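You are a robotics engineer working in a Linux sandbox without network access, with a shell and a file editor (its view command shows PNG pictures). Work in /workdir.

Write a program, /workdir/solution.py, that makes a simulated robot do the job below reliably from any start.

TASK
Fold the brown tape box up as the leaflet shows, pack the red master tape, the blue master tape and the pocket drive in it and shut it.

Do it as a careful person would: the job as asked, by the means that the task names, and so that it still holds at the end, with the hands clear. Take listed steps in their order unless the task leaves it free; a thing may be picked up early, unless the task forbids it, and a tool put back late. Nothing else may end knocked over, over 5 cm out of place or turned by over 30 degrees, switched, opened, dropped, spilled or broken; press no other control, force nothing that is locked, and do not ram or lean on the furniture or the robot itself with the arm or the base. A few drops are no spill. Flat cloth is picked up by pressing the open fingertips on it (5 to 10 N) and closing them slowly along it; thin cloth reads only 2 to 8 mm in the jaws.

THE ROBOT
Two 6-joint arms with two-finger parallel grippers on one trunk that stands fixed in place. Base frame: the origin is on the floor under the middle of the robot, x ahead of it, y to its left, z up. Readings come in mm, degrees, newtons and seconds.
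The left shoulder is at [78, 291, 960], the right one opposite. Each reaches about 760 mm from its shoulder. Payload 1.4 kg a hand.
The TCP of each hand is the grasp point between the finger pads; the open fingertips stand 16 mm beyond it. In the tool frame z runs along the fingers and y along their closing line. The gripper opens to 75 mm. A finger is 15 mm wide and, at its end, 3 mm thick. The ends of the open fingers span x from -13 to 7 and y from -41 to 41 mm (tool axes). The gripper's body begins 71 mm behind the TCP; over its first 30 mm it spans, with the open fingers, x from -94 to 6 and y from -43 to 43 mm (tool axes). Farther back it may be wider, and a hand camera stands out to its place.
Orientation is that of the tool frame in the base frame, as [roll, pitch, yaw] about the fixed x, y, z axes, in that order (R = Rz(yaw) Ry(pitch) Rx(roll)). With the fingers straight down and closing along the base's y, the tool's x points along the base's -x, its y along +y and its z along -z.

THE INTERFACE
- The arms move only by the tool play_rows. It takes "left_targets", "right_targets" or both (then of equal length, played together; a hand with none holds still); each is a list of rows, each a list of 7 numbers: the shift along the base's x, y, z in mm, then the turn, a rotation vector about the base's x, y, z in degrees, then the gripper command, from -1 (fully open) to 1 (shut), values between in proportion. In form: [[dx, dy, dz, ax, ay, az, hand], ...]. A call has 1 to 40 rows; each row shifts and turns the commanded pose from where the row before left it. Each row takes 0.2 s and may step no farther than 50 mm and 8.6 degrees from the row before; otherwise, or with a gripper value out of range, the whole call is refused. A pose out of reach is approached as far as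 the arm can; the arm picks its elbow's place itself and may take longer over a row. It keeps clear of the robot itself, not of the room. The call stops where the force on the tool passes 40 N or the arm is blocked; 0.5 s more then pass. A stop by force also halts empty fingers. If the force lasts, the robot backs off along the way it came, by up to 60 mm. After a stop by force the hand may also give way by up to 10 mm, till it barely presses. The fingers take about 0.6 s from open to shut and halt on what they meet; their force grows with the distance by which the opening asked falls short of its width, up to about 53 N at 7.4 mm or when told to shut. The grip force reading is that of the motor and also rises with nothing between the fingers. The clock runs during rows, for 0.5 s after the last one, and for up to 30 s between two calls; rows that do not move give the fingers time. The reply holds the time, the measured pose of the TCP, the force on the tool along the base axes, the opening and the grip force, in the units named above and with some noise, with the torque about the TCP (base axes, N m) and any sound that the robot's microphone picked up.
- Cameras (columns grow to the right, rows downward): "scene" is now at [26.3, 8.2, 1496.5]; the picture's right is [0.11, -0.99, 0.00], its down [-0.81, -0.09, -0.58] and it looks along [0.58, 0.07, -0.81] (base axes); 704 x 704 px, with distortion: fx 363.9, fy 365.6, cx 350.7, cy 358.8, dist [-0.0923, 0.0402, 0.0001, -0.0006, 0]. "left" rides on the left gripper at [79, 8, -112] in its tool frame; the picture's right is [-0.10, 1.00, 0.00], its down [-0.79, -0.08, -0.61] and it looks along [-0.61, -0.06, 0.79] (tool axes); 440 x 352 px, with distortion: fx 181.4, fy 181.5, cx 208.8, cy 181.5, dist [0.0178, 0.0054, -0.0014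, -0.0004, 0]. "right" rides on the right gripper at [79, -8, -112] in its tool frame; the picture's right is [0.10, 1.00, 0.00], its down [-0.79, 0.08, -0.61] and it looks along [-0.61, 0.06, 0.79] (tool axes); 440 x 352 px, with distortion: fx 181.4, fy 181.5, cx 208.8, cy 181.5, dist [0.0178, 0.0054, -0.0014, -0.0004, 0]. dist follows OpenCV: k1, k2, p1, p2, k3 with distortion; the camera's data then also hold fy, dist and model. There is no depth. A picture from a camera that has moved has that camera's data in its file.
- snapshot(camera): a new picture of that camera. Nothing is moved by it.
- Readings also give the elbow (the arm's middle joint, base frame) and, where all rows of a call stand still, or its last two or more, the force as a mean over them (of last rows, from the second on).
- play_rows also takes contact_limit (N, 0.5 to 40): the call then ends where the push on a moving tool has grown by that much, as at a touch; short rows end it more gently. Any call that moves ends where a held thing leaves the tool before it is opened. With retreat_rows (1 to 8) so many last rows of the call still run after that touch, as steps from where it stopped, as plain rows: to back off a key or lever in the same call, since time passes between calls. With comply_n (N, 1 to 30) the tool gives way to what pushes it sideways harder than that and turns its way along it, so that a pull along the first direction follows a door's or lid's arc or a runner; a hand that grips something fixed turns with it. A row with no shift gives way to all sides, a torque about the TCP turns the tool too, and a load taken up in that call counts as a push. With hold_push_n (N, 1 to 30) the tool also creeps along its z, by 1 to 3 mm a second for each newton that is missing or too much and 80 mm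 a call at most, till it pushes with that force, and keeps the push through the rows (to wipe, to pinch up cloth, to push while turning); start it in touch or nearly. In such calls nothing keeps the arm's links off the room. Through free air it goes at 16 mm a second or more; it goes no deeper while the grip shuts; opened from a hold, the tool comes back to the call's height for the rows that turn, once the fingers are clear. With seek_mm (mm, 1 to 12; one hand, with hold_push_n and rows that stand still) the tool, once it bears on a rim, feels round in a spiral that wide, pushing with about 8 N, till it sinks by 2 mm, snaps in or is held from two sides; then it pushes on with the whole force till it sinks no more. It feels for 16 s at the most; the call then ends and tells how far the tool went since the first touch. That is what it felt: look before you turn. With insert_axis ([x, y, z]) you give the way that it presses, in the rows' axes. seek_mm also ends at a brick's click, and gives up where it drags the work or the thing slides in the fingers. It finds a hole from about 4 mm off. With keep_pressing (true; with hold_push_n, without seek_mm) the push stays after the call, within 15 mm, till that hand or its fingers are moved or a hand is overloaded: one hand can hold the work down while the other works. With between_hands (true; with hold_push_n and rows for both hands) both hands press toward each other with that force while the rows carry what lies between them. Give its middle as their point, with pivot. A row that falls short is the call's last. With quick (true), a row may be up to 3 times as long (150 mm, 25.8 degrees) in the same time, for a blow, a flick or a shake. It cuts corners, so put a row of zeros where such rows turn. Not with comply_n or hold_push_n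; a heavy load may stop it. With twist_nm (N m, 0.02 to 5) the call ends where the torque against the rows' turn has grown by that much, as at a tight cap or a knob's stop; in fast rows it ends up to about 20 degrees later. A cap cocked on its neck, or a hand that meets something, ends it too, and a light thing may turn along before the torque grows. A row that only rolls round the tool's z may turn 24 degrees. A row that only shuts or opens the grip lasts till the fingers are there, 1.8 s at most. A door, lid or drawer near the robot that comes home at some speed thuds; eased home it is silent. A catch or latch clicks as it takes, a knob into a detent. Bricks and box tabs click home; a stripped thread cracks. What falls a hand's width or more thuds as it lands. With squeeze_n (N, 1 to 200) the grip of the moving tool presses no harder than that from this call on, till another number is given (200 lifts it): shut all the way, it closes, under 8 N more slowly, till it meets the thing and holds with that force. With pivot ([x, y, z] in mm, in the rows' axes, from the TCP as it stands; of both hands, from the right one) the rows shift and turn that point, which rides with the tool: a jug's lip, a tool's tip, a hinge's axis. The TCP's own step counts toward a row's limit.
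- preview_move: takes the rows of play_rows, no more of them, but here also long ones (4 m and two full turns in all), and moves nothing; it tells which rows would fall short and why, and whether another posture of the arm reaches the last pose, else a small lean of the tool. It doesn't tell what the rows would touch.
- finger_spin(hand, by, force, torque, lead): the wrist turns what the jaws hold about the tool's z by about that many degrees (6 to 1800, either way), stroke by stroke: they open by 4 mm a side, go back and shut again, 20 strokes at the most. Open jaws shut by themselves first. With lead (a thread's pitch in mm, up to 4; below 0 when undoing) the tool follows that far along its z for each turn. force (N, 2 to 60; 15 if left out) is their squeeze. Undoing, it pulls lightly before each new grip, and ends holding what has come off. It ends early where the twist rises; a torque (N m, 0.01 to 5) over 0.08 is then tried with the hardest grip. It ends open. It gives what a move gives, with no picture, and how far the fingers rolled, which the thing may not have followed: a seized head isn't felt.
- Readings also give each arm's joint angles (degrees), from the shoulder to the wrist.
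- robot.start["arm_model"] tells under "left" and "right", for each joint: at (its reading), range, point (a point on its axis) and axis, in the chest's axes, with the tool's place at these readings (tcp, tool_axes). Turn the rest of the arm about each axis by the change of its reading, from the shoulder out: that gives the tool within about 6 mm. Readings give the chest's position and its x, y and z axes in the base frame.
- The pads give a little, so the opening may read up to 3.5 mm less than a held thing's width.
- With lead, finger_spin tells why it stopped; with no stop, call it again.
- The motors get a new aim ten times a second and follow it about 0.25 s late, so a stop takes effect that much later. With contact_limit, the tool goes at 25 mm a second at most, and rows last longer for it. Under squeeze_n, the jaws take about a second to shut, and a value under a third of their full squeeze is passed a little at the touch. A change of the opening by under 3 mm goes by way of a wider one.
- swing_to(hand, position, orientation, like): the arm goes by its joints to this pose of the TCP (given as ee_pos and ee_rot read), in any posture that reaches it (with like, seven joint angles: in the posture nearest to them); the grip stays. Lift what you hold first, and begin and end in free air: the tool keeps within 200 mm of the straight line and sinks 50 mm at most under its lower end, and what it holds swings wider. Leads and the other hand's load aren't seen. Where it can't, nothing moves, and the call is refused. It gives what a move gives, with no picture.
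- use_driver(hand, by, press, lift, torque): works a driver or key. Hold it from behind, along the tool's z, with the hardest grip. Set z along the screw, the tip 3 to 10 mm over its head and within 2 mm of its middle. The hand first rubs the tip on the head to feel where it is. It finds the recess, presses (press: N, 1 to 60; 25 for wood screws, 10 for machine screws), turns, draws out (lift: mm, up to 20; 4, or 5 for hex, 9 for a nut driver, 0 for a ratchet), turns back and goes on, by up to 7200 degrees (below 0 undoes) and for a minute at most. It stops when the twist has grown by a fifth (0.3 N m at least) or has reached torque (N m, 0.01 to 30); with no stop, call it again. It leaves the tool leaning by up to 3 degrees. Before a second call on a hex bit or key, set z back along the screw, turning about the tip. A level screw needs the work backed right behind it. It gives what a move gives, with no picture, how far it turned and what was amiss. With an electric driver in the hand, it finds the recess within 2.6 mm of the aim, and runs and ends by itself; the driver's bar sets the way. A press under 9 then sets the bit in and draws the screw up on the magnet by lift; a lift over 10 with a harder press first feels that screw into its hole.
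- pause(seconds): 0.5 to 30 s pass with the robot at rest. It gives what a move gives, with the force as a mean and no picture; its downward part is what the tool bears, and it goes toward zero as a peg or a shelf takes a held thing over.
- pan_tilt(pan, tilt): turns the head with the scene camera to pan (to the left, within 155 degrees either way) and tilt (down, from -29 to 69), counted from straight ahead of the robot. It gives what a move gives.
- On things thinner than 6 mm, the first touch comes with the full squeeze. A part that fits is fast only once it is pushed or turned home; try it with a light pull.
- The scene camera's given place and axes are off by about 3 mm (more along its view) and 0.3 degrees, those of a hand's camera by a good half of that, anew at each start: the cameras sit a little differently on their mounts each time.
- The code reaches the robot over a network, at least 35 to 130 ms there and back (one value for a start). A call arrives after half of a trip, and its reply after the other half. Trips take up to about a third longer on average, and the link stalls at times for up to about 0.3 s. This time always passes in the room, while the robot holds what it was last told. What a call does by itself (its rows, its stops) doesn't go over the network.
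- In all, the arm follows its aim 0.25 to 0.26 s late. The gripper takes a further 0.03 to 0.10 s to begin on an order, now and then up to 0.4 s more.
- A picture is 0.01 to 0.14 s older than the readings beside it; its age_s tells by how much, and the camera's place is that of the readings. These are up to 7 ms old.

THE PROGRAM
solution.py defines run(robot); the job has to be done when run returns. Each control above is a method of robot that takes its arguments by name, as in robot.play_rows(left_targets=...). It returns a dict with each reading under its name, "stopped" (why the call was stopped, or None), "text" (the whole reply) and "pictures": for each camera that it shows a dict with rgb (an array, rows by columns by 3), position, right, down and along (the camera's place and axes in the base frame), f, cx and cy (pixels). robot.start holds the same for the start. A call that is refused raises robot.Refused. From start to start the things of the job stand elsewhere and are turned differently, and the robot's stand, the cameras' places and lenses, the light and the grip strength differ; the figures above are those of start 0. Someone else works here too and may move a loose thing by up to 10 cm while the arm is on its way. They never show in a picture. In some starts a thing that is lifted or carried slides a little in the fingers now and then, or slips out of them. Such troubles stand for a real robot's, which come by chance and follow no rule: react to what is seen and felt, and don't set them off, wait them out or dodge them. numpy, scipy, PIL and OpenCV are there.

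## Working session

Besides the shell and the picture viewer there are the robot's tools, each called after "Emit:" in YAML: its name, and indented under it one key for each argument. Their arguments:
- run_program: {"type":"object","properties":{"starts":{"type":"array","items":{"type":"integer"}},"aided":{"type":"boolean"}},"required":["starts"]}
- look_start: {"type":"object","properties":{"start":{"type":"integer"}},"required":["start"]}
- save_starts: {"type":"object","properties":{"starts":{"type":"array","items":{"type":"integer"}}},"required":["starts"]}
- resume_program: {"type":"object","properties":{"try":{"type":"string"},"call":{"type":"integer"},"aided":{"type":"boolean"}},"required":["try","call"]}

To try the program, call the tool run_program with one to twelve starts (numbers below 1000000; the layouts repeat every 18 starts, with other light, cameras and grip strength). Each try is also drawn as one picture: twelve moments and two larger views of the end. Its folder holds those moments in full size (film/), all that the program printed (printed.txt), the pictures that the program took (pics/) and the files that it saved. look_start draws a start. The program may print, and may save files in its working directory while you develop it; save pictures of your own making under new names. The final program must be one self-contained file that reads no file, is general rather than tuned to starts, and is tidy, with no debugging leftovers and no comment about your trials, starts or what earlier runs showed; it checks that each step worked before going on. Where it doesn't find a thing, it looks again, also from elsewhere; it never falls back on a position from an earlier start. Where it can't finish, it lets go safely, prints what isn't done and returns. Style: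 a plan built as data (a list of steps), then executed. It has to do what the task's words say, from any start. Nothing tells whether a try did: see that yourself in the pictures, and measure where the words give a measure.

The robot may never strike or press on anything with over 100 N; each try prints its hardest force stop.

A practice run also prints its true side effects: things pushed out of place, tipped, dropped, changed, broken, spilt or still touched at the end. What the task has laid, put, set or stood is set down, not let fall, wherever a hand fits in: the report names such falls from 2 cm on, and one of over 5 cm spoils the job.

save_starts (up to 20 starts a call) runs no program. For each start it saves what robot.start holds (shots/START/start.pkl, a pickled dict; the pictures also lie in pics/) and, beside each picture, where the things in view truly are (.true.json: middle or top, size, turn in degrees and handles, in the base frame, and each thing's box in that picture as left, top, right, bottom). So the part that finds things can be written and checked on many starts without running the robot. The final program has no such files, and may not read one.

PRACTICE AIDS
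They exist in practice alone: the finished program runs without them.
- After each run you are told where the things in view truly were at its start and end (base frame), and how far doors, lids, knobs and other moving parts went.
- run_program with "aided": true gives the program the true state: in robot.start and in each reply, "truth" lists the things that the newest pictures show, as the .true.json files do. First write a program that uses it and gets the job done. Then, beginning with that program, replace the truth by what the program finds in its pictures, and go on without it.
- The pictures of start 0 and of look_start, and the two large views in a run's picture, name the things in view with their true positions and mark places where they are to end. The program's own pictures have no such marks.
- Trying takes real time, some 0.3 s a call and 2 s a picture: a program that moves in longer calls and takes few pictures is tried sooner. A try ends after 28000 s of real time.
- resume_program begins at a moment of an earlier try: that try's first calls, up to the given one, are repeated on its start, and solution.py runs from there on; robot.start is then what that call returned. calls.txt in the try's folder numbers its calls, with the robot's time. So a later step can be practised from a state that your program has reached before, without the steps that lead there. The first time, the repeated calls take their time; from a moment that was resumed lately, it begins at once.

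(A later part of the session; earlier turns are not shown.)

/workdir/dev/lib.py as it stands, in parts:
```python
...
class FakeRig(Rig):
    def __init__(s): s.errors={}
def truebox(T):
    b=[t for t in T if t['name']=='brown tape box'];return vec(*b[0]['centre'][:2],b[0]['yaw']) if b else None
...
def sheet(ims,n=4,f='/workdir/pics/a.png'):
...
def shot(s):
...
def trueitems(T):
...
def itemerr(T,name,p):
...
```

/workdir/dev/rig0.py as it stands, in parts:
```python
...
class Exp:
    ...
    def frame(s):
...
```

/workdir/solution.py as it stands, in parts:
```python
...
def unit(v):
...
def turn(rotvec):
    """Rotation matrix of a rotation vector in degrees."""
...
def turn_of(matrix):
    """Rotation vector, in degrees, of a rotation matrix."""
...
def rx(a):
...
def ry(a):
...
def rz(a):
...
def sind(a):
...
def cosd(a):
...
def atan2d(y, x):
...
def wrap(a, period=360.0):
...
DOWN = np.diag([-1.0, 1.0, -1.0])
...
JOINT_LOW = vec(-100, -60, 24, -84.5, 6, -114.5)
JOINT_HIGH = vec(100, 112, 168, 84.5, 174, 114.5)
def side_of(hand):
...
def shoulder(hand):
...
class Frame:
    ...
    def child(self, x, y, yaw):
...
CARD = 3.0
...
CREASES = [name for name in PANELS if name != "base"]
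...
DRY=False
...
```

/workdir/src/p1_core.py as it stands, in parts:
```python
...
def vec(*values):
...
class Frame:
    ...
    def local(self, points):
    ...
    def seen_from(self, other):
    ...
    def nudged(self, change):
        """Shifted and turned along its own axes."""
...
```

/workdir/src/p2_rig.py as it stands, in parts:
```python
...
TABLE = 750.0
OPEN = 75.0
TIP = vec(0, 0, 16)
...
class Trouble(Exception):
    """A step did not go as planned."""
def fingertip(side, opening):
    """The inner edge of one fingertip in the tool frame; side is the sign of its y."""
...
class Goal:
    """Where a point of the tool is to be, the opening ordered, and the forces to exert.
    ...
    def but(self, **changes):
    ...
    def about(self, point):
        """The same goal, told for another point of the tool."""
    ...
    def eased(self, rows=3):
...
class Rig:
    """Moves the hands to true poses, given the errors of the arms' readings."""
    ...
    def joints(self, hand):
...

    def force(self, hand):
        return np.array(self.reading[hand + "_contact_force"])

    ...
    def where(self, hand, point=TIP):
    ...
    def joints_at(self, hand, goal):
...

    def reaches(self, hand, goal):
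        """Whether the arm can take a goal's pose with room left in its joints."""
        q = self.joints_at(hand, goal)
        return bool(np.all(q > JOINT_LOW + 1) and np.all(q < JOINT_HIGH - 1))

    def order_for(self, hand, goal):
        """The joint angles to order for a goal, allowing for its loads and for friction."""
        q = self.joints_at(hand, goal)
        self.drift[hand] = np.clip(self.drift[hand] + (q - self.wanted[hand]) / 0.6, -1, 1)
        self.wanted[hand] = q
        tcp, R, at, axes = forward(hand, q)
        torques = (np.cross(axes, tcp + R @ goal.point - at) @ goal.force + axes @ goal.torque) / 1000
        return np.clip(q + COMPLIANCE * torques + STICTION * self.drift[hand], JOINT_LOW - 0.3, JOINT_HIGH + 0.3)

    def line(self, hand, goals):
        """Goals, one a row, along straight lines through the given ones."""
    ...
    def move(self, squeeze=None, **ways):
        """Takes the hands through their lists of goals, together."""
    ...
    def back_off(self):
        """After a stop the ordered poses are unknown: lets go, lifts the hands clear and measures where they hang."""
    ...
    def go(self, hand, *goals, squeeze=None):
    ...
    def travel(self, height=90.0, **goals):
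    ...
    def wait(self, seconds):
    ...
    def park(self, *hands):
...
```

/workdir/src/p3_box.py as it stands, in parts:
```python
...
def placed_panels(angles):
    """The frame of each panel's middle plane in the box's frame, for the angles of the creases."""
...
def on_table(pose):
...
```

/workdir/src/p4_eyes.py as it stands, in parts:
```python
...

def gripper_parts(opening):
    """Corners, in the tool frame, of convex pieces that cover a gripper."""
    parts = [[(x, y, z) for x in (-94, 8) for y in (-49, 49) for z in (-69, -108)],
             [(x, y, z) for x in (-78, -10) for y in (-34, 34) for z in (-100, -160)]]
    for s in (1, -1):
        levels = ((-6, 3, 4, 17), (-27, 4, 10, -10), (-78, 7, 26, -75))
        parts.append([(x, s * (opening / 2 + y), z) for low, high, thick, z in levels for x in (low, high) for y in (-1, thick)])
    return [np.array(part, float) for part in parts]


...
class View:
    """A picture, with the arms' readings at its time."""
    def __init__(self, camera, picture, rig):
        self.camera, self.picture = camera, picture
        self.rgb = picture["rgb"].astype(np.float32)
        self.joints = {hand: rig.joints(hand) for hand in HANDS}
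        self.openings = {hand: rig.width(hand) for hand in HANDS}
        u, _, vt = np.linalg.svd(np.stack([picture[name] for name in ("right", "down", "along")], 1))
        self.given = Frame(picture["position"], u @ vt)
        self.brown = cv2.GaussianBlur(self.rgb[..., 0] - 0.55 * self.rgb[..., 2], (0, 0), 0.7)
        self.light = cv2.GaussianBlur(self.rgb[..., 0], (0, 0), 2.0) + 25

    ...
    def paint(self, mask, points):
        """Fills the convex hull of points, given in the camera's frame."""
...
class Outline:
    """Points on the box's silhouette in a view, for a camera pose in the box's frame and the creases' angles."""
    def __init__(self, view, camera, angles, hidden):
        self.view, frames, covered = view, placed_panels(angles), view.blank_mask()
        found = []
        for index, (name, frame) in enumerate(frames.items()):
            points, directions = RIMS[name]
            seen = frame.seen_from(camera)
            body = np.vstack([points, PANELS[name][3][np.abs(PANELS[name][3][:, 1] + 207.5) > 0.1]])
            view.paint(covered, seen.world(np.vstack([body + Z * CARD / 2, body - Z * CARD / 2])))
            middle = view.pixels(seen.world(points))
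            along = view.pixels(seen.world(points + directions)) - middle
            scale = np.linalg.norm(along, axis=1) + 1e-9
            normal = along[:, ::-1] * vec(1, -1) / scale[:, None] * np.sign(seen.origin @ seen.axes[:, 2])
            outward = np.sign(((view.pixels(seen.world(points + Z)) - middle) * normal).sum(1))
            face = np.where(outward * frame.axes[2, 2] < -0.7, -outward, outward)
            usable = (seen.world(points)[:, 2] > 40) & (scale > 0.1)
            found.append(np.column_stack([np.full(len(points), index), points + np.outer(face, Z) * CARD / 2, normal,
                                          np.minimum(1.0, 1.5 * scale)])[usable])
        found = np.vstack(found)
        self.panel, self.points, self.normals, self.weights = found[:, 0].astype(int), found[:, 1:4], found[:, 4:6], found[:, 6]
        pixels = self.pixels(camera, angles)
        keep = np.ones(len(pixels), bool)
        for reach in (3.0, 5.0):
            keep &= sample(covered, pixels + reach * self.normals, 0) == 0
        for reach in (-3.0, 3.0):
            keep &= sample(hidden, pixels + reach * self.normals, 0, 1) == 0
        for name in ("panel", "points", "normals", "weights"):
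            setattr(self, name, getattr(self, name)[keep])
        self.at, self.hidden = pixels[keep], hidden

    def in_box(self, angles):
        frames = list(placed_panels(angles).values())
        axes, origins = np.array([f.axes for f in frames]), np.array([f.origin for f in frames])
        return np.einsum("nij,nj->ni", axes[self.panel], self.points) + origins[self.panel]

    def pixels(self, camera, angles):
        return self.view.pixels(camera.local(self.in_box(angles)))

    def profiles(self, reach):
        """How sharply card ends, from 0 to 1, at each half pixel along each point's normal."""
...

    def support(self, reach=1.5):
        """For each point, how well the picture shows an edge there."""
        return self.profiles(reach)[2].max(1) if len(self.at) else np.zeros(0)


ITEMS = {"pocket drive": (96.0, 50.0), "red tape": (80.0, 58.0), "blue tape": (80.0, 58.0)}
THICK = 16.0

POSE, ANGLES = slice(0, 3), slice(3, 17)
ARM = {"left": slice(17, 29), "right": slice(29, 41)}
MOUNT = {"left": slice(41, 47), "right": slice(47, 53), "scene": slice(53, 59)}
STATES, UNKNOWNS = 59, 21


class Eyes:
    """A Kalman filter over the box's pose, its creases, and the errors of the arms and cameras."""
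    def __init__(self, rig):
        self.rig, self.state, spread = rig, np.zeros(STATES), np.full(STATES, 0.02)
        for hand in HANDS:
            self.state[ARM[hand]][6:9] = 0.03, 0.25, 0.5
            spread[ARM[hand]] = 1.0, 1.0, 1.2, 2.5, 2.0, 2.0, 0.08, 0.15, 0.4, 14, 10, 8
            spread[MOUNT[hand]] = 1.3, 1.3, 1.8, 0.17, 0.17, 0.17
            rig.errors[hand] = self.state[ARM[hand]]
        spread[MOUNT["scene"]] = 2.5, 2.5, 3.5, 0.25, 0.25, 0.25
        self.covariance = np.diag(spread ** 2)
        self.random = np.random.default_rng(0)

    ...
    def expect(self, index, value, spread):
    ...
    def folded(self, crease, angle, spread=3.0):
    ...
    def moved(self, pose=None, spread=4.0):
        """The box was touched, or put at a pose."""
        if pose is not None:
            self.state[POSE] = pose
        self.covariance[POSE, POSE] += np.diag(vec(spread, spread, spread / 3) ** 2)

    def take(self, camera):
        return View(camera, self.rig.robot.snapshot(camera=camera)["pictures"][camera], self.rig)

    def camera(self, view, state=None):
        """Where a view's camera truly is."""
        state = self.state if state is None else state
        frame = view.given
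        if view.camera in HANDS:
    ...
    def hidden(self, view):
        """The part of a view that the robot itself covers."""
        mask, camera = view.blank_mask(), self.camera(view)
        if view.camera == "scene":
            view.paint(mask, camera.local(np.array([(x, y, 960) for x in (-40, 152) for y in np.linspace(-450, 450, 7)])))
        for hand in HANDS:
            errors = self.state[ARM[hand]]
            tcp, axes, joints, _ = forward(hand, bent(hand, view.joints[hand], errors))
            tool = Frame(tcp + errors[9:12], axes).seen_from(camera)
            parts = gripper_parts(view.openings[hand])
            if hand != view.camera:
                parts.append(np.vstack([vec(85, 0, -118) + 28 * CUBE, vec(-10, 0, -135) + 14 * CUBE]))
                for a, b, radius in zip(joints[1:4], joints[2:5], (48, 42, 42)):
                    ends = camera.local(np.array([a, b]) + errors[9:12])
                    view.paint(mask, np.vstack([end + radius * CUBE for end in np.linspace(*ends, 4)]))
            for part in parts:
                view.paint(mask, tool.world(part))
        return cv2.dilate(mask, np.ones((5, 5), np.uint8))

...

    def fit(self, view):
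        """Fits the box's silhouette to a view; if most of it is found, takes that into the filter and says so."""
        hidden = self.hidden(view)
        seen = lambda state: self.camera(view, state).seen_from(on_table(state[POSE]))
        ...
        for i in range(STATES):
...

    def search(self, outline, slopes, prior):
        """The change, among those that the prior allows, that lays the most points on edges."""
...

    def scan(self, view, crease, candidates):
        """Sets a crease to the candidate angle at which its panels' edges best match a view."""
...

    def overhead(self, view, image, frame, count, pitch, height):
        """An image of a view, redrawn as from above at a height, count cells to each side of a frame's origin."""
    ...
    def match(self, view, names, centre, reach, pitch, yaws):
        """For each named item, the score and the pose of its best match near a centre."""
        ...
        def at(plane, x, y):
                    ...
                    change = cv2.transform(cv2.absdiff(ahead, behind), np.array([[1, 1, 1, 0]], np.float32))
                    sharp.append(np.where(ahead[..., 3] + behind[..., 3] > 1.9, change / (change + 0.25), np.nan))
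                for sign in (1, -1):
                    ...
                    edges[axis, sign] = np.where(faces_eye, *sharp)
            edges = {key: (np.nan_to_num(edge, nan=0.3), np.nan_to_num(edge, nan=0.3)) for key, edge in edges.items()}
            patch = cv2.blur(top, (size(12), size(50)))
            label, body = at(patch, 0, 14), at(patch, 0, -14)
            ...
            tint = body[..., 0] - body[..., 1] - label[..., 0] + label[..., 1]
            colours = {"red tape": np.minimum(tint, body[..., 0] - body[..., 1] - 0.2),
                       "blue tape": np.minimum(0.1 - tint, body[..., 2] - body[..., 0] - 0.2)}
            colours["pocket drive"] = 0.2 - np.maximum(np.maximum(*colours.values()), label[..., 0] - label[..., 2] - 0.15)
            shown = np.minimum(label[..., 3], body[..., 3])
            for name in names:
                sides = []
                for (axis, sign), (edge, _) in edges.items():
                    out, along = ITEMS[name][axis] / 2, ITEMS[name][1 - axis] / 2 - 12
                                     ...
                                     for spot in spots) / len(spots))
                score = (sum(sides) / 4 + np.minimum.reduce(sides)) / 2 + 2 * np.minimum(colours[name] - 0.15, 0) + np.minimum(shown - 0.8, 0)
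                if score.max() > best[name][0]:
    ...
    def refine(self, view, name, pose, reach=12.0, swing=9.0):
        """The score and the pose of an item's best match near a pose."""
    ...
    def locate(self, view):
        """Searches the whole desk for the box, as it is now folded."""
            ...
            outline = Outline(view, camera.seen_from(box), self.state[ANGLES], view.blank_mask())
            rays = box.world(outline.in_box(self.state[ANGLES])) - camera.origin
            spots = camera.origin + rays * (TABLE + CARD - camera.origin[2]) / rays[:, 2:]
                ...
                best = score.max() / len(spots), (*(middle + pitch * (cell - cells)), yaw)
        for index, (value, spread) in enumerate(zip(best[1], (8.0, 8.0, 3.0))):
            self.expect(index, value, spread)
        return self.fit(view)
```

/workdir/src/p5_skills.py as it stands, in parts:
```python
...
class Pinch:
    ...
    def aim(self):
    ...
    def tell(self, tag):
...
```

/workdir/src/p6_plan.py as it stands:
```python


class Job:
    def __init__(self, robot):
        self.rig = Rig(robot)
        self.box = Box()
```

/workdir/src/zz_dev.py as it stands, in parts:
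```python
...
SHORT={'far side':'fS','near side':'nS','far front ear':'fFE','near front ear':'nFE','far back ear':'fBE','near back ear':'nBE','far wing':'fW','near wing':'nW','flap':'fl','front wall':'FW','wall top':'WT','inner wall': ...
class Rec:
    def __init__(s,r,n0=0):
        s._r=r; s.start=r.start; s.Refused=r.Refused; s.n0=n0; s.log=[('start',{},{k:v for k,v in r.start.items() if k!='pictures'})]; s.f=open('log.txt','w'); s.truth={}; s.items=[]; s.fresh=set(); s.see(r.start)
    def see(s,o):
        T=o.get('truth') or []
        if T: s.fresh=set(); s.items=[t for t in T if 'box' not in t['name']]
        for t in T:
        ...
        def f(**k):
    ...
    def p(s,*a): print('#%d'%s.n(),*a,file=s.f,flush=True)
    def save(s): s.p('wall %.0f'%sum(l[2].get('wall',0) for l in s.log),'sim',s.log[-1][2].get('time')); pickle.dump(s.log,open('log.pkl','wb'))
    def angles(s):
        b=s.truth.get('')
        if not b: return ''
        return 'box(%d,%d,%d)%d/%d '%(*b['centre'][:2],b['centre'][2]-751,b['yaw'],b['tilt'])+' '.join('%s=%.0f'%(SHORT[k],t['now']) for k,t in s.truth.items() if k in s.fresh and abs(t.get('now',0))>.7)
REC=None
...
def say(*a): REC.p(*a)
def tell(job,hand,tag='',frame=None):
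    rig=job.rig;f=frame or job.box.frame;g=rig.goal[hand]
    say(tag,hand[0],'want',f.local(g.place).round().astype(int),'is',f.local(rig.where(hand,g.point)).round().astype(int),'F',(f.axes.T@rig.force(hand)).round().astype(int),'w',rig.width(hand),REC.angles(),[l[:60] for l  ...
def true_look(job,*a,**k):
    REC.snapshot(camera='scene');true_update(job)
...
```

View /workdir/pics/a.png

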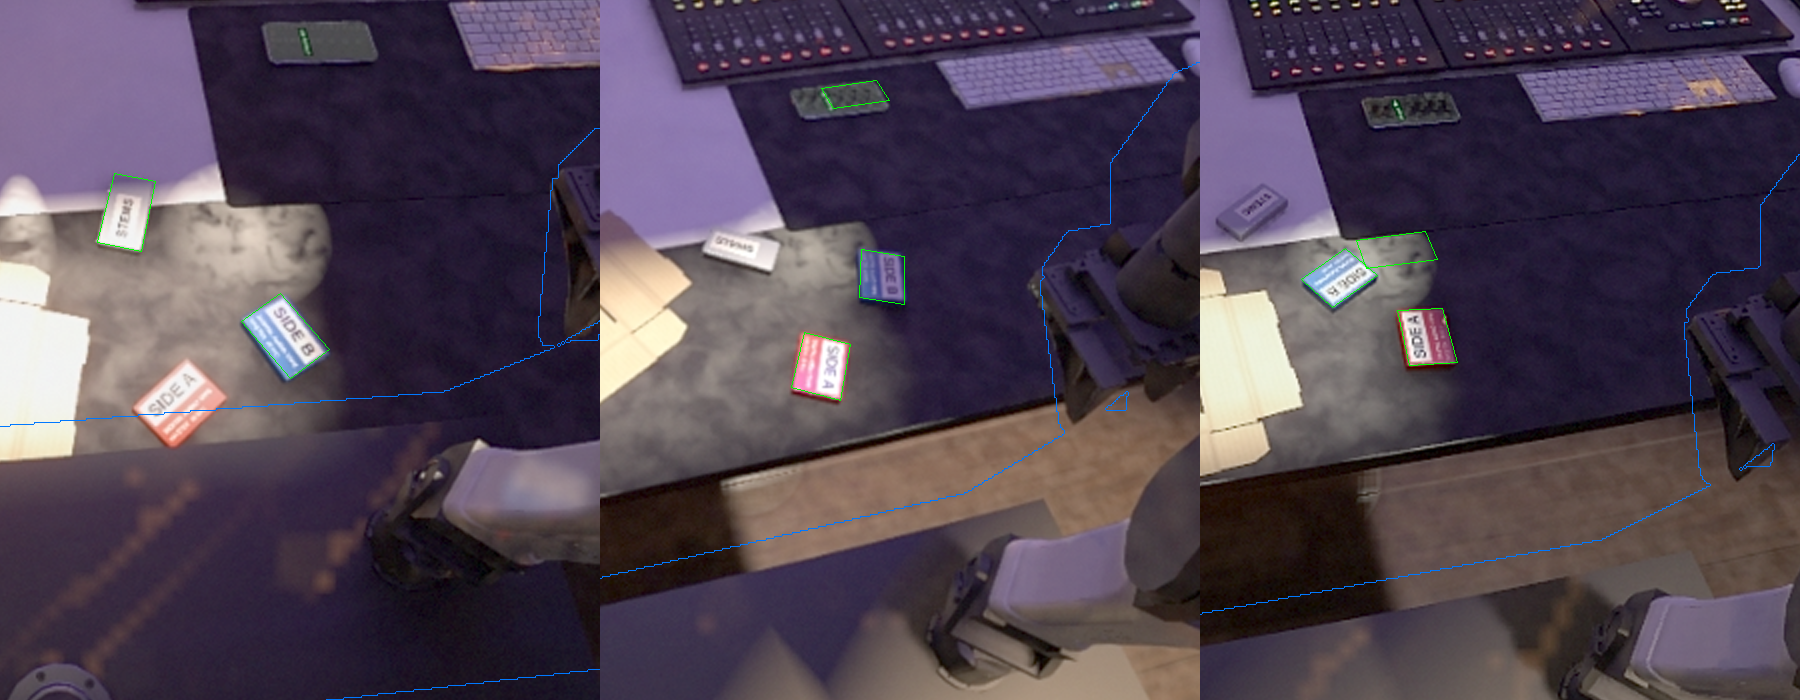

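```bash
cd /workdir && python3 - <<'E'
s=open('src/p4_eyes.py').read()
s=s.replace("for x in (-40, 152) for y in np.linspace(-450, 450, 7)","for x in (-40, 130) for y in np.linspace(-360, 360, 7)")
s=s.replace('''            edges = {key: (np.nan_to_num(edge, nan=0.3), np.nan_to_num(edge, nan=0.3)) for key, edge in edges.items()}
''','').replace("change / (change + 0.25), np.nan))","change / (change + 0.25), 0.3))").replace("(edge, _) in edges","edge in edges")
s=s.replace('''            colours = {"red tape"''','''            strip = cv2.blur(top[..., 1], (size(4), size(32)))
            lettering = np.minimum(at(strip, 0, 10), at(strip, 0, -10)) - at(strip, 0, 0)
            colours = {"pocket drive": 0.03 + np.minimum(2 * lettering, label[..., 0] - label[..., 1] + 0.2),
                       "red tape"''')
s=s.replace('''            colours["pocket drive"] = 0.2 - np.maximum(np.maximum(*colours.values()), label[..., 0] - label[..., 2] - 0.15)
''','')
open('src/p4_eyes.py','w').write(s)
E
cat > /tmp/t7.py <<'E'
exec(open('/workdir/dev/lib.py').read())
L=[]
for s in [0,2,5,8,9,13,15,17]:
    d=pickle.load(open(f'/workdir/runs/040_start{s}/data.pkl','rb'))[0];rig=FakeRig();E=Eyes(rig);rig.reading=d['reading'];L.append((s,E,View(d['cam'],d['pic'],rig),d['truth']))
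L+=[(s,*shot(s)) for s in (1,3,4,6,7,10,11,12,14,16)]
for s,E,v,T in L:
    b=E.match(v,list(ITEMS),vec(500,-200),380,2.5,np.arange(0,180,6.));out=[]
    v2=copy.copy(v);H=E.hidden(v)
    for t in trueitems(T): l,u,r,d=t['box'];H[u:d,l:r]=1
    E2=copy.copy(E);E2.hidden=lambda v:H;f=E2.match(v,list(ITEMS),vec(500,-200),380,2.5,np.arange(0,180,6.))
    for n,(sc,p) in b.items():
        e=itemerr(T,n,p);out.append('%s %.2f (%.2f) %s'%(n[0],sc,f[n][0],'ok' if np.hypot(*e[:2])<12 else 'BAD'))
    print(s,' | '.join(out))
E
python3 /tmp/t7.py
```

```text
Traceback (most recent call last):
  File "/tmp/t7.py", line 9, in <module>
    for t in trueitems(T): l,u,r,d=t['box'];H[u:d,l:r]=1
                                   ~^^^^^^^
KeyError: 'box'
```

```bash
cd /workdir && python3 - <<'E'
s=open('/tmp/t7.py').read()
s=s.replace("for t in trueitems(T): l,u,r,d=t['box'];H[u:d,l:r]=1","for t in trueitems(T): v.paint(H,E.camera(v).local(np.array(t['centre'])+CUBE*vec(48,48,8)))")
open('/tmp/t7.py','w').write(s)
E
python3 /tmp/t7.py
```

```text
0 p 0.62 (0.42) ok | r 0.64 (0.30) ok | b 0.64 (0.02) ok
2 p 0.53 (0.38) ok | r 0.64 (0.35) ok | b 0.59 (0.05) ok
5 p 0.61 (0.53) ok | r 0.63 (0.32) ok | b 0.61 (0.19) ok
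8 p 0.54 (0.48) ok | r 0.68 (0.40) ok | b 0.63 (0.34) ok
9 p 0.54 (0.46) ok | r 0.53 (0.40) ok | b 0.61 (0.13) ok
13 p 0.42 (0.35) ok | r 0.73 (0.28) ok | b 0.52 (0.17) ok
15 p 0.67 (0.42) ok | r 0.66 (0.35) ok | b 0.52 (-0.14) ok
17 p 0.56 (0.36) ok | r 0.61 (0.14) ok | b 0.52 (0.15) ok
1 p 0.55 (0.40) ok | r 0.62 (0.41) ok | b 0.57 (0.28) ok
3 p 0.68 (0.40) ok | r 0.68 (0.33) ok | b 0.12 (0.12) BAD
4 p 0.40 (0.40) BAD | r 0.57 (0.38) ok | b -0.01 (-0.01) BAD
6 p 0.73 (0.36) ok | r 0.53 (0.26) ok | b 0.54 (-0.02) ok
7 p 0.41 (0.33) ok | r 0.55 (0.23) ok | b 0.19 (0.19) ok
10 p 0.36 (0.36) BAD | r 0.34 (0.34) BAD | b 0.15 (-0.08) BAD
11 p 0.35 (0.31) BAD | r 0.17 (0.10) BAD | b -0.03 (-0.03) BAD
12 p 0.46 (0.36) BAD | r 0.56 (0.25) ok | b 0.63 (0.20) ok
14 p 0.49 (0.44) ok | r 0.64 (0.32) ok | b 0.69 (0.08) ok
16 p 0.35 (0.33) BAD | r 0.20 (0.03) BAD | b 0.21 (-0.04) BAD
```

```bash
cd /workdir && cat > /tmp/t8.py <<'E'
exec(open('/tmp/t7.py').read().split('for s,E,v,T in L:')[0])
ims=[];n='pocket drive'
def crop(E,v,p,txt):
    im=E.overhead(v,v.rgb,on_table((p[0],p[1],p[2]+90)),140,.5,16)[55:-55];im=((im/255)**.6*255).astype('uint8');cv2.putText(im,txt,(2,14),0,.5,(255,255,0));return im
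for s,E,v,T in L:
    if s not in (0,5,8,9,13,15,12,14,4,1): continue
    H=E.hidden(v)
    for t in trueitems(T):
        v.paint(H,E.camera(v).local(np.array(t['centre'])+CUBE*vec(48,48,8)))
        if 'drive' in t['name']: sc,p=E.refine(v,n,vec(*t['centre'][:2],t['yaw']));ims.append(crop(E,v,p,'%d T %.2f'%(s,sc)))
    E2=copy.copy(E);E2.hidden=lambda v:H;f=E2.match(v,[n],vec(500,-200),380,2.5,np.arange(0,180,6.))[n];ims.append(crop(E,v,f[1],'%.2f %s'%(f[0],f[1])))
sheet(ims,6)
E
python3 /tmp/t8.py
```

```text
(no output)
```

View /workdir/pics/a.png

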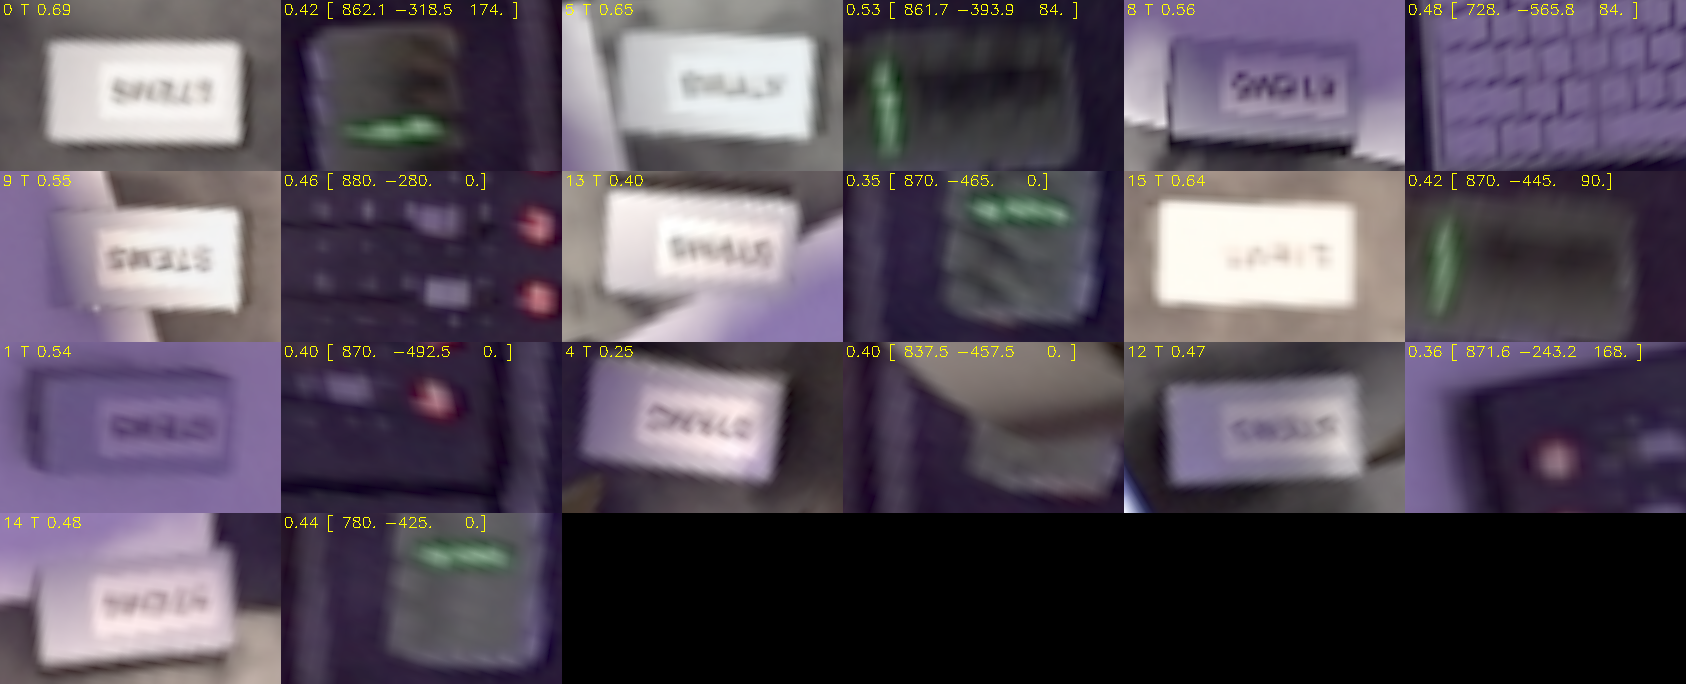

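```bash
cd /workdir && python3 - <<'E'
s=open('src/p4_eyes.py').read()
s=s.replace('''            colours = {"pocket drive": 0.03 + np.minimum(2 * lettering, label[..., 0] - label[..., 1] + 0.2),''','''            colours = {"pocket drive": np.minimum(0.03 + 2 * lettering, label[..., 2] - np.log(72)),''')
s=s.replace('''            shown = np.minimum(label[..., 3], body[..., 3])
''','''            x, y = (line[margin:-margin] + (frame.origin @ frame.axes)[axis] for axis in (0, 1))
            unlikely = np.maximum(0.8 - np.minimum(label[..., 3], body[..., 3]), 0) + np.maximum(np.hypot(x[:, None], y) - 780, 0) / 300
''').replace("+ np.minimum(shown - 0.8, 0)","- unlikely")
open('src/p4_eyes.py','w').write(s)
E
python3 /tmp/t7.py; cat dev/dry.py
```

```text
0 p 0.62 (0.35) ok | r 0.64 (0.16) ok | b 0.64 (-0.03) ok
2 p 0.53 (0.37) ok | r 0.64 (0.19) ok | b 0.59 (0.04) ok
5 p 0.61 (0.40) ok | r 0.63 (0.03) ok | b 0.61 (-0.03) ok
8 p 0.54 (0.43) ok | r 0.68 (0.10) ok | b 0.63 (0.10) ok
9 p 0.54 (0.37) ok | r 0.53 (0.24) ok | b 0.61 (-0.03) ok
13 p 0.42 (0.30) ok | r 0.73 (0.14) ok | b 0.52 (0.12) ok
15 p 0.67 (0.28) ok | r 0.66 (0.24) ok | b 0.52 (-0.16) ok
17 p 0.56 (0.34) ok | r 0.61 (0.14) ok | b 0.52 (0.15) ok
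1 p 0.55 (0.30) ok | r 0.62 (0.11) ok | b 0.57 (0.16) ok
3 p 0.68 (0.33) ok | r 0.68 (0.23) ok | b 0.04 (0.04) BAD
4 p 0.31 (0.30) BAD | r 0.57 (0.05) ok | b -0.05 (-0.05) BAD
6 p 0.73 (0.26) ok | r 0.53 (0.05) ok | b 0.54 (-0.02) ok
7 p 0.41 (0.28) ok | r 0.55 (0.05) ok | b 0.19 (0.04) ok
10 p 0.34 (0.29) BAD | r 0.17 (0.17) BAD | b 0.15 (-0.13) BAD
11 p 0.32 (0.31) BAD | r 0.17 (0.10) BAD | b -0.03 (-0.03) BAD
12 p 0.46 (0.32) BAD | r 0.56 (-0.03) ok | b 0.63 (0.07) ok
14 p 0.49 (0.29) ok | r 0.64 (0.18) ok | b 0.69 (0.01) ok
16 p 0.33 (0.33) BAD | r 0.20 (0.03) BAD | b 0.21 (-0.04) BAD
import pickle,json,os,sys,numpy as np
os.makedirs('/tmp/dry',exist_ok=True);os.chdir('/tmp/dry')
G={'__name__':'sol'};import types
M=types.ModuleType('sol');sys.modules['sol']=M;G=M.__dict__
exec(compile(open('/workdir/solution.py').read(),'solution.py','exec'),G)
class Mock:
    class Refused(Exception):pass
    def __init__(s):
        s.start=pickle.load(open('/workdir/shots/14/start.pkl','rb'));T=json.load(open('/workdir/shots/14/pics/000_scene.true.json'))['things']
        if G.get('RESUME'):
            L=G['load_state']();s.start={**s.start,**L[0]['rig'].reading};T=list(L[1].values())+[t for t in T if 'box' not in t['name']]
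            s.P={h:list(G['forward'](h,L[0]['rig'].ordered[h])[:2]) for h in('left','right')}
        else: s.P={h:list(G['forward'](h,np.array(s.start[h+'_joint angles'])[[0,1,3,4,5,6]])[:2]) for h in('left','right')}
        s.start['truth']=T;s.o=dict(s.start,stopped=None,text='');s.bad=0
    def play_rows(s,**k):
        o=dict(s.o)
        for h in('left','right'):
            rows=k.get(h+'_targets') or []
            assert len(rows)<=40
            for r in rows:
                assert np.linalg.norm(r[:3])<=50 and np.linalg.norm(r[3:6])<=8.6 and abs(r[6])<=1,r
                s.P[h]=[s.P[h][0]+r[:3],G['turn'](r[3:6])@s.P[h][1]];q,e=G['inverse'](h,*s.P[h])
                o[h+'_joint angles']=[*q[:2],0,*q[2:]];o[h+'_grip_width']=max(37.5*(1-r[6]),50 if r[6]==1 and k.get('squeeze_n',200)<100 else 0)
        o['time']+=.2*max(len(k.get(h+'_targets') or []) for h in('left','right'))+.6;s.o=o;return dict(o)
    def pause(s,seconds):s.o['time']+=seconds;return dict(s.o)
    def pan_tilt(s,**k):return dict(s.o)
    def preview_move(s,**k):return dict(s.o)
    def snapshot(s,camera):return dict(pictures={camera:s.start['pictures'][camera]},truth=s.start['truth'],time=s.o['time'])
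o_at=G['Rig'].joints_at;seen=set()
def joints_at(self,hand,goal):
    q=o_at(self,hand,goal);p,R=G['true_pose'](hand,q,self.errors[hand]);e=np.linalg.norm(G['turn_of'](R@goal.axes.T));d=np.linalg.norm(p+R@goal.point-goal.place)
    if (e>3 or d>2) and G['REC'].n() not in seen: seen.add(G['REC'].n());print('relaxed #%d'%G['REC'].n(),hand,goal.place.round(),'%.0f deg %.0f mm'%(e,d),q.round())
    return q
G['Rig'].joints_at=joints_at
o_sh=G['shift_box']
def shift_box(job,hand,spot,spin,pose,*a,**k):
    o_sh(job,hand,spot,spin,pose,*a,**k)
    for t in G['REC'].start['truth']:
        if t['name']=='brown tape box': t['centre']=[*pose[:2],751];t['yaw']=pose[2]
G['shift_box']=shift_box
G['DRY']=True
G['run'](Mock())
t=open('log.txt').read();print(t[t.index('Traceback'):] if 'Traceback' in t else t.splitlines()[-1])
```

```bash
cd /workdir && python3 - <<'E'
exec(open('/workdir/dev/lib.py').read())
ims=[]
for s in range(18):
    E,v,T=shot(s)
    im=E.overhead(v,v.rgb,on_table((480,130,0)),150,3.5,0)[40:-40][::-1,::-1];im=((im/255)**.55*255).astype('uint8').copy()
    for x in range(200,801,100):
        r=int(110-(x-480)/3.5);cv2.line(im,(0,r),(12,r),(0,255,0));cv2.line(im,(288,r),(300,r),(0,255,0));cv2.putText(im,str(x),(13,r+4),0,.33,(0,255,0))
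    cv2.putText(im,str(s),(250,16),0,.6,(255,255,0));ims.append(im)
sheet(ims,6)
E
```

```text
(no output)
```

View /workdir/pics/a.png

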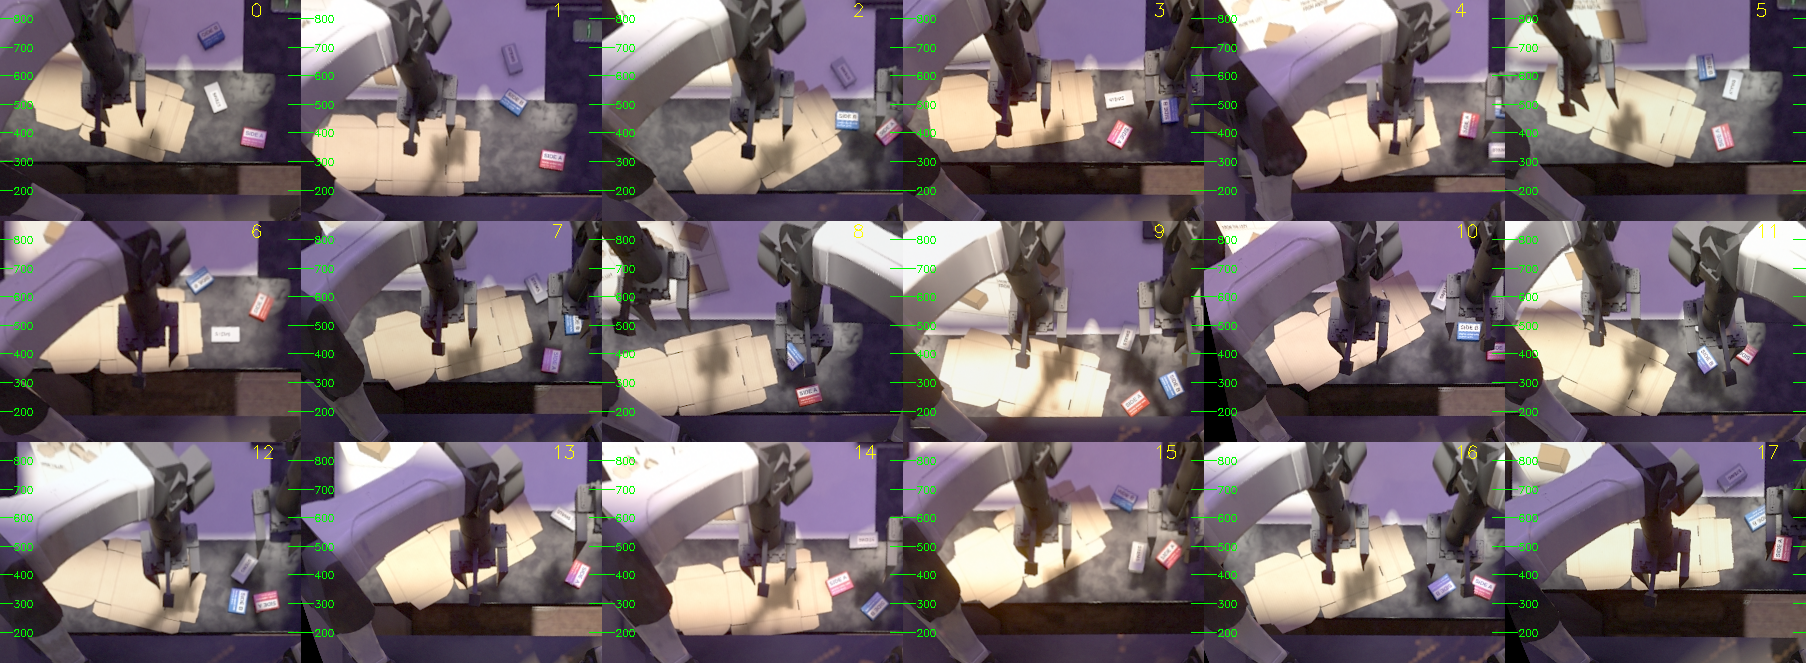

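```bash
cd /workdir && python3 - <<'E'
exec(open('/workdir/dev/lib.py').read())
for s in range(18):
    E,v,T=shot(s)
    im=E.overhead(v,np.dstack([np.log(v.rgb[...,2]+20),1-E.hidden(v)]),on_table((560,100,0)),110,2.5,0)
    d=np.where(im[4:,:,1]*im[:-4,:,1]>.9,np.tanh(2*(im[4:,:,0]-im[:-4,:,0])),0).sum(1);k=d.argmax();x=560+2.5*(k+2-110)
    d2=d.copy();d2[max(0,k-8):k+8]=0
    L=[t for t in T if 'leaf' in t['name']]
    print(s,x,round(d.max()),round(d2.max()),truebox(T),[(t['centre'],t['size'],t['yaw'],t['tilt']) for t in L])
E
```

```text
0 300.0 188 124 [473. 196. -17.] []
1 515.0 68 19 [331. 238.  -1.] []
2 560.0 14 14 [396.  18.  31.] []
3 300.0 188 87 [503. 188.   8.] []
4 290.0 30 20 [394.  42.  13.] []
5 297.5 186 115 [461. 178. -19.] []
6 347.5 92 43 [478. 157.   3.] []
7 302.5 151 33 [472.  62.  14.] []
8 522.5 101 20 [341. 257.  13.] []
9 470.0 71 9 [299. 153. -14.] []
10 295.0 125 28 [530.  78.  27.] []
11 520.0 58 20 [345. 273. -25.] []
12 525.0 47 14 [363. 146. -14.] []
13 300.0 108 26 [535.  28.  28.] []
14 527.5 53 12 [331.  69.   7.] []
15 305.0 192 37 [537. 145.  27.] []
16 577.5 50 26 [425. 139.  21.] []
17 350.0 104 57 [497.  71.   4.] []
```

```bash
cd /workdir && grep -n "slide(" dev/f*.py dev/e1[0-2].py | cut -c1-260; grep -h "^#" runs/039_start14/log.txt | head -60 | cut -c1-170
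```

```text
#4 slide r want [  28 -332   17] is [  26 -333   16] F [-1  1  5] w 30.1 box(331,69,1)7/0  
#8 far side 0.0
#10 shut in [-19.7  -3.5] out [51.6 -6.6] w 71.4 F [ 2 17] box(333,69,0)7/0 
#11 tilt 18 69 in [-25.6  -3.6] out [37.6  8.8] w 64.4 F [ 5 20] box(333,69,0)7/0 
#12 far side 0.1
#14 shut in [-16.8  -3.5] out [52.1 -6.4] w 68.9 F [ 4 18] box(335,69,0)7/0 
#15 tilt 18 69 in [-23.7  -4. ] out [37.5  8.2] w 62.4 F [ 4 23] box(335,69,0)7/0 fS=1
#16 far side 0.8
#18 shut in [-15.9  -3.2] out [52.6 -6.3] w 68.6 F [ 3 18] box(337,69,0)8/0 fS=1
#19 tilt 18 69 in [-21.6  -3.8] out [37.4  8.1] w 60.1 F [ 4 21] box(336,69,0)8/0 fS=1
#20 far side 1.2
#22 shut in [-16.9  -3.3] out [51.4 -6.2] w 68.4 F [ 4 18] box(338,69,0)8/0 fS=2
#23 tilt 19 69 in [-23.3  -4.1] out [42.5  9.5] w 67.1 F [ 4 22] box(338,69,0)8/0 fS=22
#24 far side 4.5
#26 shut in [-16.8  -3.4] out [51.8 -6.2] w 68.6 F [ 3 18] box(340,69,0)8/0 fS=5
#27 tilt 52 64 in [-23.5  -3.1] out [21.6 26.1] w 53.7 F [ 3 20] box(339,69,0)8/0 fS=6
#28 far side 5.9
#30 shut in [-16.3  -3.4] out [52.2 -6.4] w 68.6 F [ 2 17] box(341,69,0)8/0 fS=6
#31 tilt 53 64 in [-21.1  -3.2] out [26.2 27.8] w 56.6 F [ 5 20] box(339,69,0)8/0 fS=52
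#32 far side 22.1
#34 shut in [-22.2  -2.5] out [47.7 -5.5] w 70.0 F [ 2 15] box(340,69,0)8/0 fS=22
#35 tilt 74 59 in [-24.9  -3. ] out [17.1 24.7] w 50.3 F [ 5 20] box(339,69,0)8/0 fS=76
#36 far side 39.5
#38 shut in [-25.8  -2.4] out [24.6 -5.4] w 50.5 F [-1 14] box(340,69,0)8/0 fS=59
#39 tilt 112 38 in [-31.8  -2.1] out [-8.8 13.1] w 27.6 F [ 5 22] box(340,69,0)8/0 fS=116
#40 over 25 in [-32.   -2.6] out [-12.3  10.8] w 23.8 F [ 6 22] box(340,69,0)8/0 fS=121
#41 far side 65.8
#43 over 25 in [-50.9  -2.3] out [-29.9  12.2] w 25.5 F [ 4 22] box(340,69,0)8/0 fS=142 fFE=-16 fBE=-16
#44 Traceback (most recent call last):
#44 wall 154 sim 119.3
```

```bash
cd /workdir && python3 - <<'E'
s=open('src/p4_eyes.py').read()
a=s.index('    def fit(self, view):');b=s.index('    def search(')
s=s[:a]+'''    def fit(self, view, crease=None, candidates=(None,)):
        """Fits the box's silhouette to a view, trying a crease at several angles; says whether the box was found."""
        hidden, trials = self.hidden(view), []
        for candidate in candidates:
            if crease:
                self.folded(crease, candidate, 7.0)
            trials.append(self.trial(view, hidden))
        _, state, covariance = max(trials, key=lambda trial: trial[0])
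        if state is None:
            return False
        self.state[:], self.covariance = state, covariance
        return True

    def trial(self, view, hidden):
        """The score of the best silhouette near the expected one, and the filter's state and covariance with it."""
        failure = -np.inf, None, None
        seen = lambda state: self.camera(view, state).seen_from(on_table(state[POSE]))
        camera, angles = seen(self.state), self.state[ANGLES].copy()
        # The unknowns: a nudge of the camera, changes of the angles, and how far blur shifts all edges.
        link = np.zeros((UNKNOWNS, STATES))
        for i, step in enumerate(0.01 * np.eye(STATES)):
            other = seen(self.state + step).seen_from(camera)
            link[:6, i] = np.r_[other.origin, turn_of(other.axes)] / 0.01
        link[6:-1, ANGLES] = np.eye(len(CREASES))
        jitter = vec(0.6, 0.6, 0.6, 0.25, 0.25, 0.25) * (0.25 if view.camera == "scene" else 1.0)
        prior = link @ self.covariance @ link.T + np.diag(np.r_[jitter, np.zeros(len(CREASES)), 0.4] ** 2)
        firmness, change = np.linalg.inv(prior), np.zeros(UNKNOWNS)
        for reach in (None, 6.0, 4.0, 2.5, 2.0):
            outline = Outline(view, camera.nudged(change), angles + change[6:-1], hidden)
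            if len(outline.at) < 25:
                return failure
            shift = lambda c: ((outline.pixels(camera.nudged(c), angles + c[6:-1]) - outline.at) * outline.normals).sum(1) + c[-1]
            slopes = np.stack([(shift(change + 0.05 * e) - change[-1]) / 0.05 for e in np.eye(UNKNOWNS)], 1)
            if reach is None:
                change = self.search(outline, slopes, prior)
                continue
            edge, trust = outline.edges(reach)
            step = np.zeros(UNKNOWNS)
            for _ in range(6):
                weights = 0.6 * trust / (1 + ((edge - change[-1] - slopes @ step) / (0.35 * reach)) ** 2) ** 2
                information = slopes.T @ (slopes * weights[:, None]) + firmness
                step = np.linalg.solve(information, slopes.T @ (weights * (edge - change[-1])) - firmness @ change)
            change = change + step
        support, surprise = outline.support(), change @ firmness @ change
        crosswise = outline.crosswise(angles + change[6:-1])
        shares = [(share @ support + 2) / (share.sum() + 2) for share in outline.weights * np.array([crosswise, 1 - crosswise])]
        self.last = shares, surprise, len(support)  # DEV
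        if min(shares) < 0.45 or np.mean(shares) < 0.55 or surprise > 80:
            return failure
        gain = self.covariance @ link.T @ firmness
        return (outline.weights @ (support - 0.45) - 0.1 * surprise, self.state + gain @ change,
                self.covariance - gain @ (prior - np.linalg.inv(information)) @ gain.T)

'''+s[b:]
a=s.index('    def scan(');b=s.index('    def overhead(')
s=s[:a]+s[b:]
s=s.replace('''    def support(self, reach=1.5):''','''    def edges(self, reach):
        """For each point, how far along its normal the nearest edge lies, and how much that counts."""
        offsets, drop, sharp = self.profiles(reach + 1)
        peak = np.clip((np.maximum(drop, 0) * np.exp(-0.5 * (offsets / reach) ** 2)).argmax(1), 1, len(offsets) - 2)
        before, best, after = (drop[np.arange(len(peak)), peak + k] for k in (-1, 0, 1))
        between = np.clip(0.5 * (before - after) / np.minimum(before - 2 * best + after, -1e-6), -1, 1)
        return offsets[peak] + 0.5 * between, self.weights * sharp[np.arange(len(peak)), peak] ** 2

    def crosswise(self, angles):
        """For each point, how much its edge runs across the box rather than along it."""
        return np.clip(2 - 2 * self.in_box(angles, self.directions, 0)[:, 1] ** 2, 0, 1)

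    def support(self, reach=1.5):''')
s=s.replace('''np.minimum(1.0, 1.5 * scale)])[usable])''','''np.minimum(1.0, 1.5 * scale), directions])[usable])''')
s=s.replace('''        pixels = self.pixels(camera, angles)
        keep''','''        self.directions = found[:, 7:]
        pixels = self.pixels(camera, angles)
        keep''').replace('("panel", "points", "normals", "weights"):','("panel", "points", "normals", "weights", "directions"):')
s=s.replace('''    def in_box(self, angles):
        frames = list(placed_panels(angles).values())
        axes, origins = np.array([f.axes for f in frames]), np.array([f.origin for f in frames])
        return np.einsum("nij,nj->ni", axes[self.panel], self.points) + origins[self.panel]

    def pixels(self, camera, angles):
        return self.view.pixels(camera.local(self.in_box(angles)))
''','''    def in_box(self, angles, vectors, are_points=1):
        frames = list(placed_panels(angles).values())
        axes, origins = np.array([f.axes for f in frames]), np.array([f.origin for f in frames])
        return np.einsum("nij,nj->ni", axes[self.panel], vectors) + are_points * origins[self.panel]

    def pixels(self, camera, angles):
        return self.view.pixels(camera.local(self.in_box(angles, self.points)))
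''').replace("outline.in_box(self.state[ANGLES])","outline.in_box(self.state[ANGLES], outline.points)")
s=s.replace('''        for index, (value, spread) in enumerate(zip(best[1], (8.0, 8.0, 3.0))):
            self.expect(index, value, spread)
        return self.fit(view)
''','''        if np.any(np.abs(best[1] - self.pose) > (10, 10, 4)):
            for index, (value, spread) in enumerate(zip(best[1], (8.0, 8.0, 3.0))):
                self.expect(index, value, spread)
        return self.fit(view)

    def desk_edge(self, view):
        """The x of the desk's near edge, from the two long edges of the mat that lies along it."""
        middle, cells, pitch = 440.0, 160, 2.5
        image = self.overhead(view, np.dstack([np.log(view.rgb[..., 2] + 20), 1 - self.hidden(view)]),
                              on_table((middle, -150, 0)), cells, pitch, 0)
        rise = (np.tanh(2 * (image[4:, :, 0] - image[:-4, :, 0])) * (image[4:, :, 1] * image[:-4, :, 1] > 0.9)).sum(1)
        depth = int(MAT_DEPTH / pitch)
        both = rise[depth:] + 0.5 * cv2.dilate(rise, np.ones((7, 1))).ravel()[:-depth]
        return middle + pitch * (both.argmax() + 2 - cells)
''')
s=s.replace("THICK = 16.0\n","THICK = 16.0\nMAT_DEPTH = 320.0\n")
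s=s.replace('''        return View(camera, self.rig.robot.snapshot(camera=camera)["pictures"][camera], self.rig)''','''        self.rig.wait(0.5)
        return View(camera, self.rig.robot.snapshot(camera=camera)["pictures"][camera], self.rig)''')
s=s.replace('''        levels = ((-6''','''        levels = ((-6''').replace('''def gripper_parts(opening):
    """Corners, in the tool frame, of convex pieces that cover a gripper."""''','''def gripper_parts(opening, laden):
    """Corners, in the tool frame, of convex pieces that cover a gripper and what it holds."""''').replace('''    for s in (1, -1):
        levels''','''    if laden:
        parts.append([(x, y, z) for x in (-58, 58) for y in (-32, 32) for z in (4, 25)])
    for s in (1, -1):
        levels''').replace("gripper_parts(view.openings[hand])","gripper_parts(view.openings[hand], view.laden[hand])").replace('''        u, _, vt =''','''        self.laden = {hand: rig.laden(hand) for hand in HANDS}
        u, _, vt =''')
s=s.replace('''        self.covariance[POSE, POSE] += np.diag(vec(spread, spread, spread / 3) ** 2)
''','''        self.covariance[POSE, POSE] += np.diag(vec(spread, spread, spread / 3) ** 2)

    def doubt(self, amount):
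        """Lets the box's pose, its folded creases and the arms' errors drift by some share of their usual range."""
        self.moved(spread=12 * amount)
        self.covariance[ANGLES, ANGLES] += np.diag((np.abs(self.state[ANGLES]) > 2) * (7 * amount) ** 2)
        for hand in HANDS:
            self.covariance[ARM[hand], ARM[hand]] += np.diag((0.4 * amount * ARM_SPREAD) ** 2)
''').replace("spread[ARM[hand]] = 1.0, 1.0, 1.2, 2.5, 2.0, 2.0, 0.08, 0.15, 0.4, 14, 10, 8","spread[ARM[hand]] = ARM_SPREAD").replace("STATES, UNKNOWNS = 59, 21\n","STATES, UNKNOWNS = 59, 21\nARM_SPREAD = vec(1.0, 1.0, 1.2, 2.5, 2.0, 2.0, 0.08, 0.15, 0.4, 14, 10, 8)\n")
open('src/p4_eyes.py','w').write(s)
s=open('src/p2_rig.py').read()
s=s.replace('''    def force(self, hand):''','''    def laden(self, hand):
        return self.goal[hand].opening < 1 and self.width(hand) > 30

    def force(self, hand):''')
s=s.replace('''    def reaches(self, hand, goal):
        """Whether the arm can take a goal's pose with room left in its joints."""
        q = self.joints_at(hand, goal)
        return bool(np.all(q > JOINT_LOW + 1) and np.all(q < JOINT_HIGH - 1))
''','''    def reaches(self, hand, goal, elbow=0.0):
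        """Whether the arm can take a goal's pose with room left in its joints, and more of it in the elbow."""
        q = self.joints_at(hand, goal)
        return bool(np.all(q > JOINT_LOW + 1) and np.all(q < JOINT_HIGH - 1) and q[2] > JOINT_LOW[2] + elbow)
''')
open('src/p2_rig.py','w').write(s)
s=open('dev/lib.py').read().replace("    def __init__(s): s.errors={}","    def __init__(s): s.errors={}\n    def laden(s,h): return False");open('dev/lib.py','w').write(s)
E
cat > src/p5_job.py <<'E'


# ---------------------------------------------------------------- what is known of the scene

class Job:
    """The robot, and where the box and the things are."""

    def __init__(self, robot):
        self.rig = Rig(robot)
        self.eyes = Eyes(self.rig)
        self.items, self.packed, self.desk_edge = {}, [], None

    @property
    def box(self):
        return self.eyes.box

    def overview(self):
        """Finds the box with the head's camera, the hands out of the way."""
        self.rig.park(*HANDS)
        for amount in (0.3, 1.0):
            view = self.eyes.take("scene")
            self.eyes.doubt(amount)
            found = self.eyes.locate(view)
            check(self, view, found, 'overview')  # DEV
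            if found:
                return view
        raise Trouble("the box is not to be seen")

    def find_items(self):
        """Finds the things that are not yet packed."""
        names = [name for name in ITEMS if name not in self.packed]
        view = self.overview()
        for name, (_, pose) in self.eyes.match(view, names, vec(500, -170), 380, 2.5, np.arange(0, 180, 6.0)).items():
            score, self.items[name] = self.eyes.refine(view, name, pose)
            check_item(self, view, name, score, self.items[name])  # DEV
            if score < 0.3:
                raise Trouble("the %s is not to be seen" % name)

    def look(self, hand, crease=None, candidates=(None,)):
        """Brings the box's pose and the arm's errors up to date with a hand's camera."""
        view = self.eyes.take(hand)
        for amount in (0.12, 1.0):
            self.eyes.doubt(amount)
            found = self.eyes.fit(view, crease, candidates)
            check(self, view, found, crease or '')  # DEV
            if found:
                return
        raise Trouble("the box is not where it was")

    def approach(self, hand, aim, crease=None, candidates=(None,), height=75.0):
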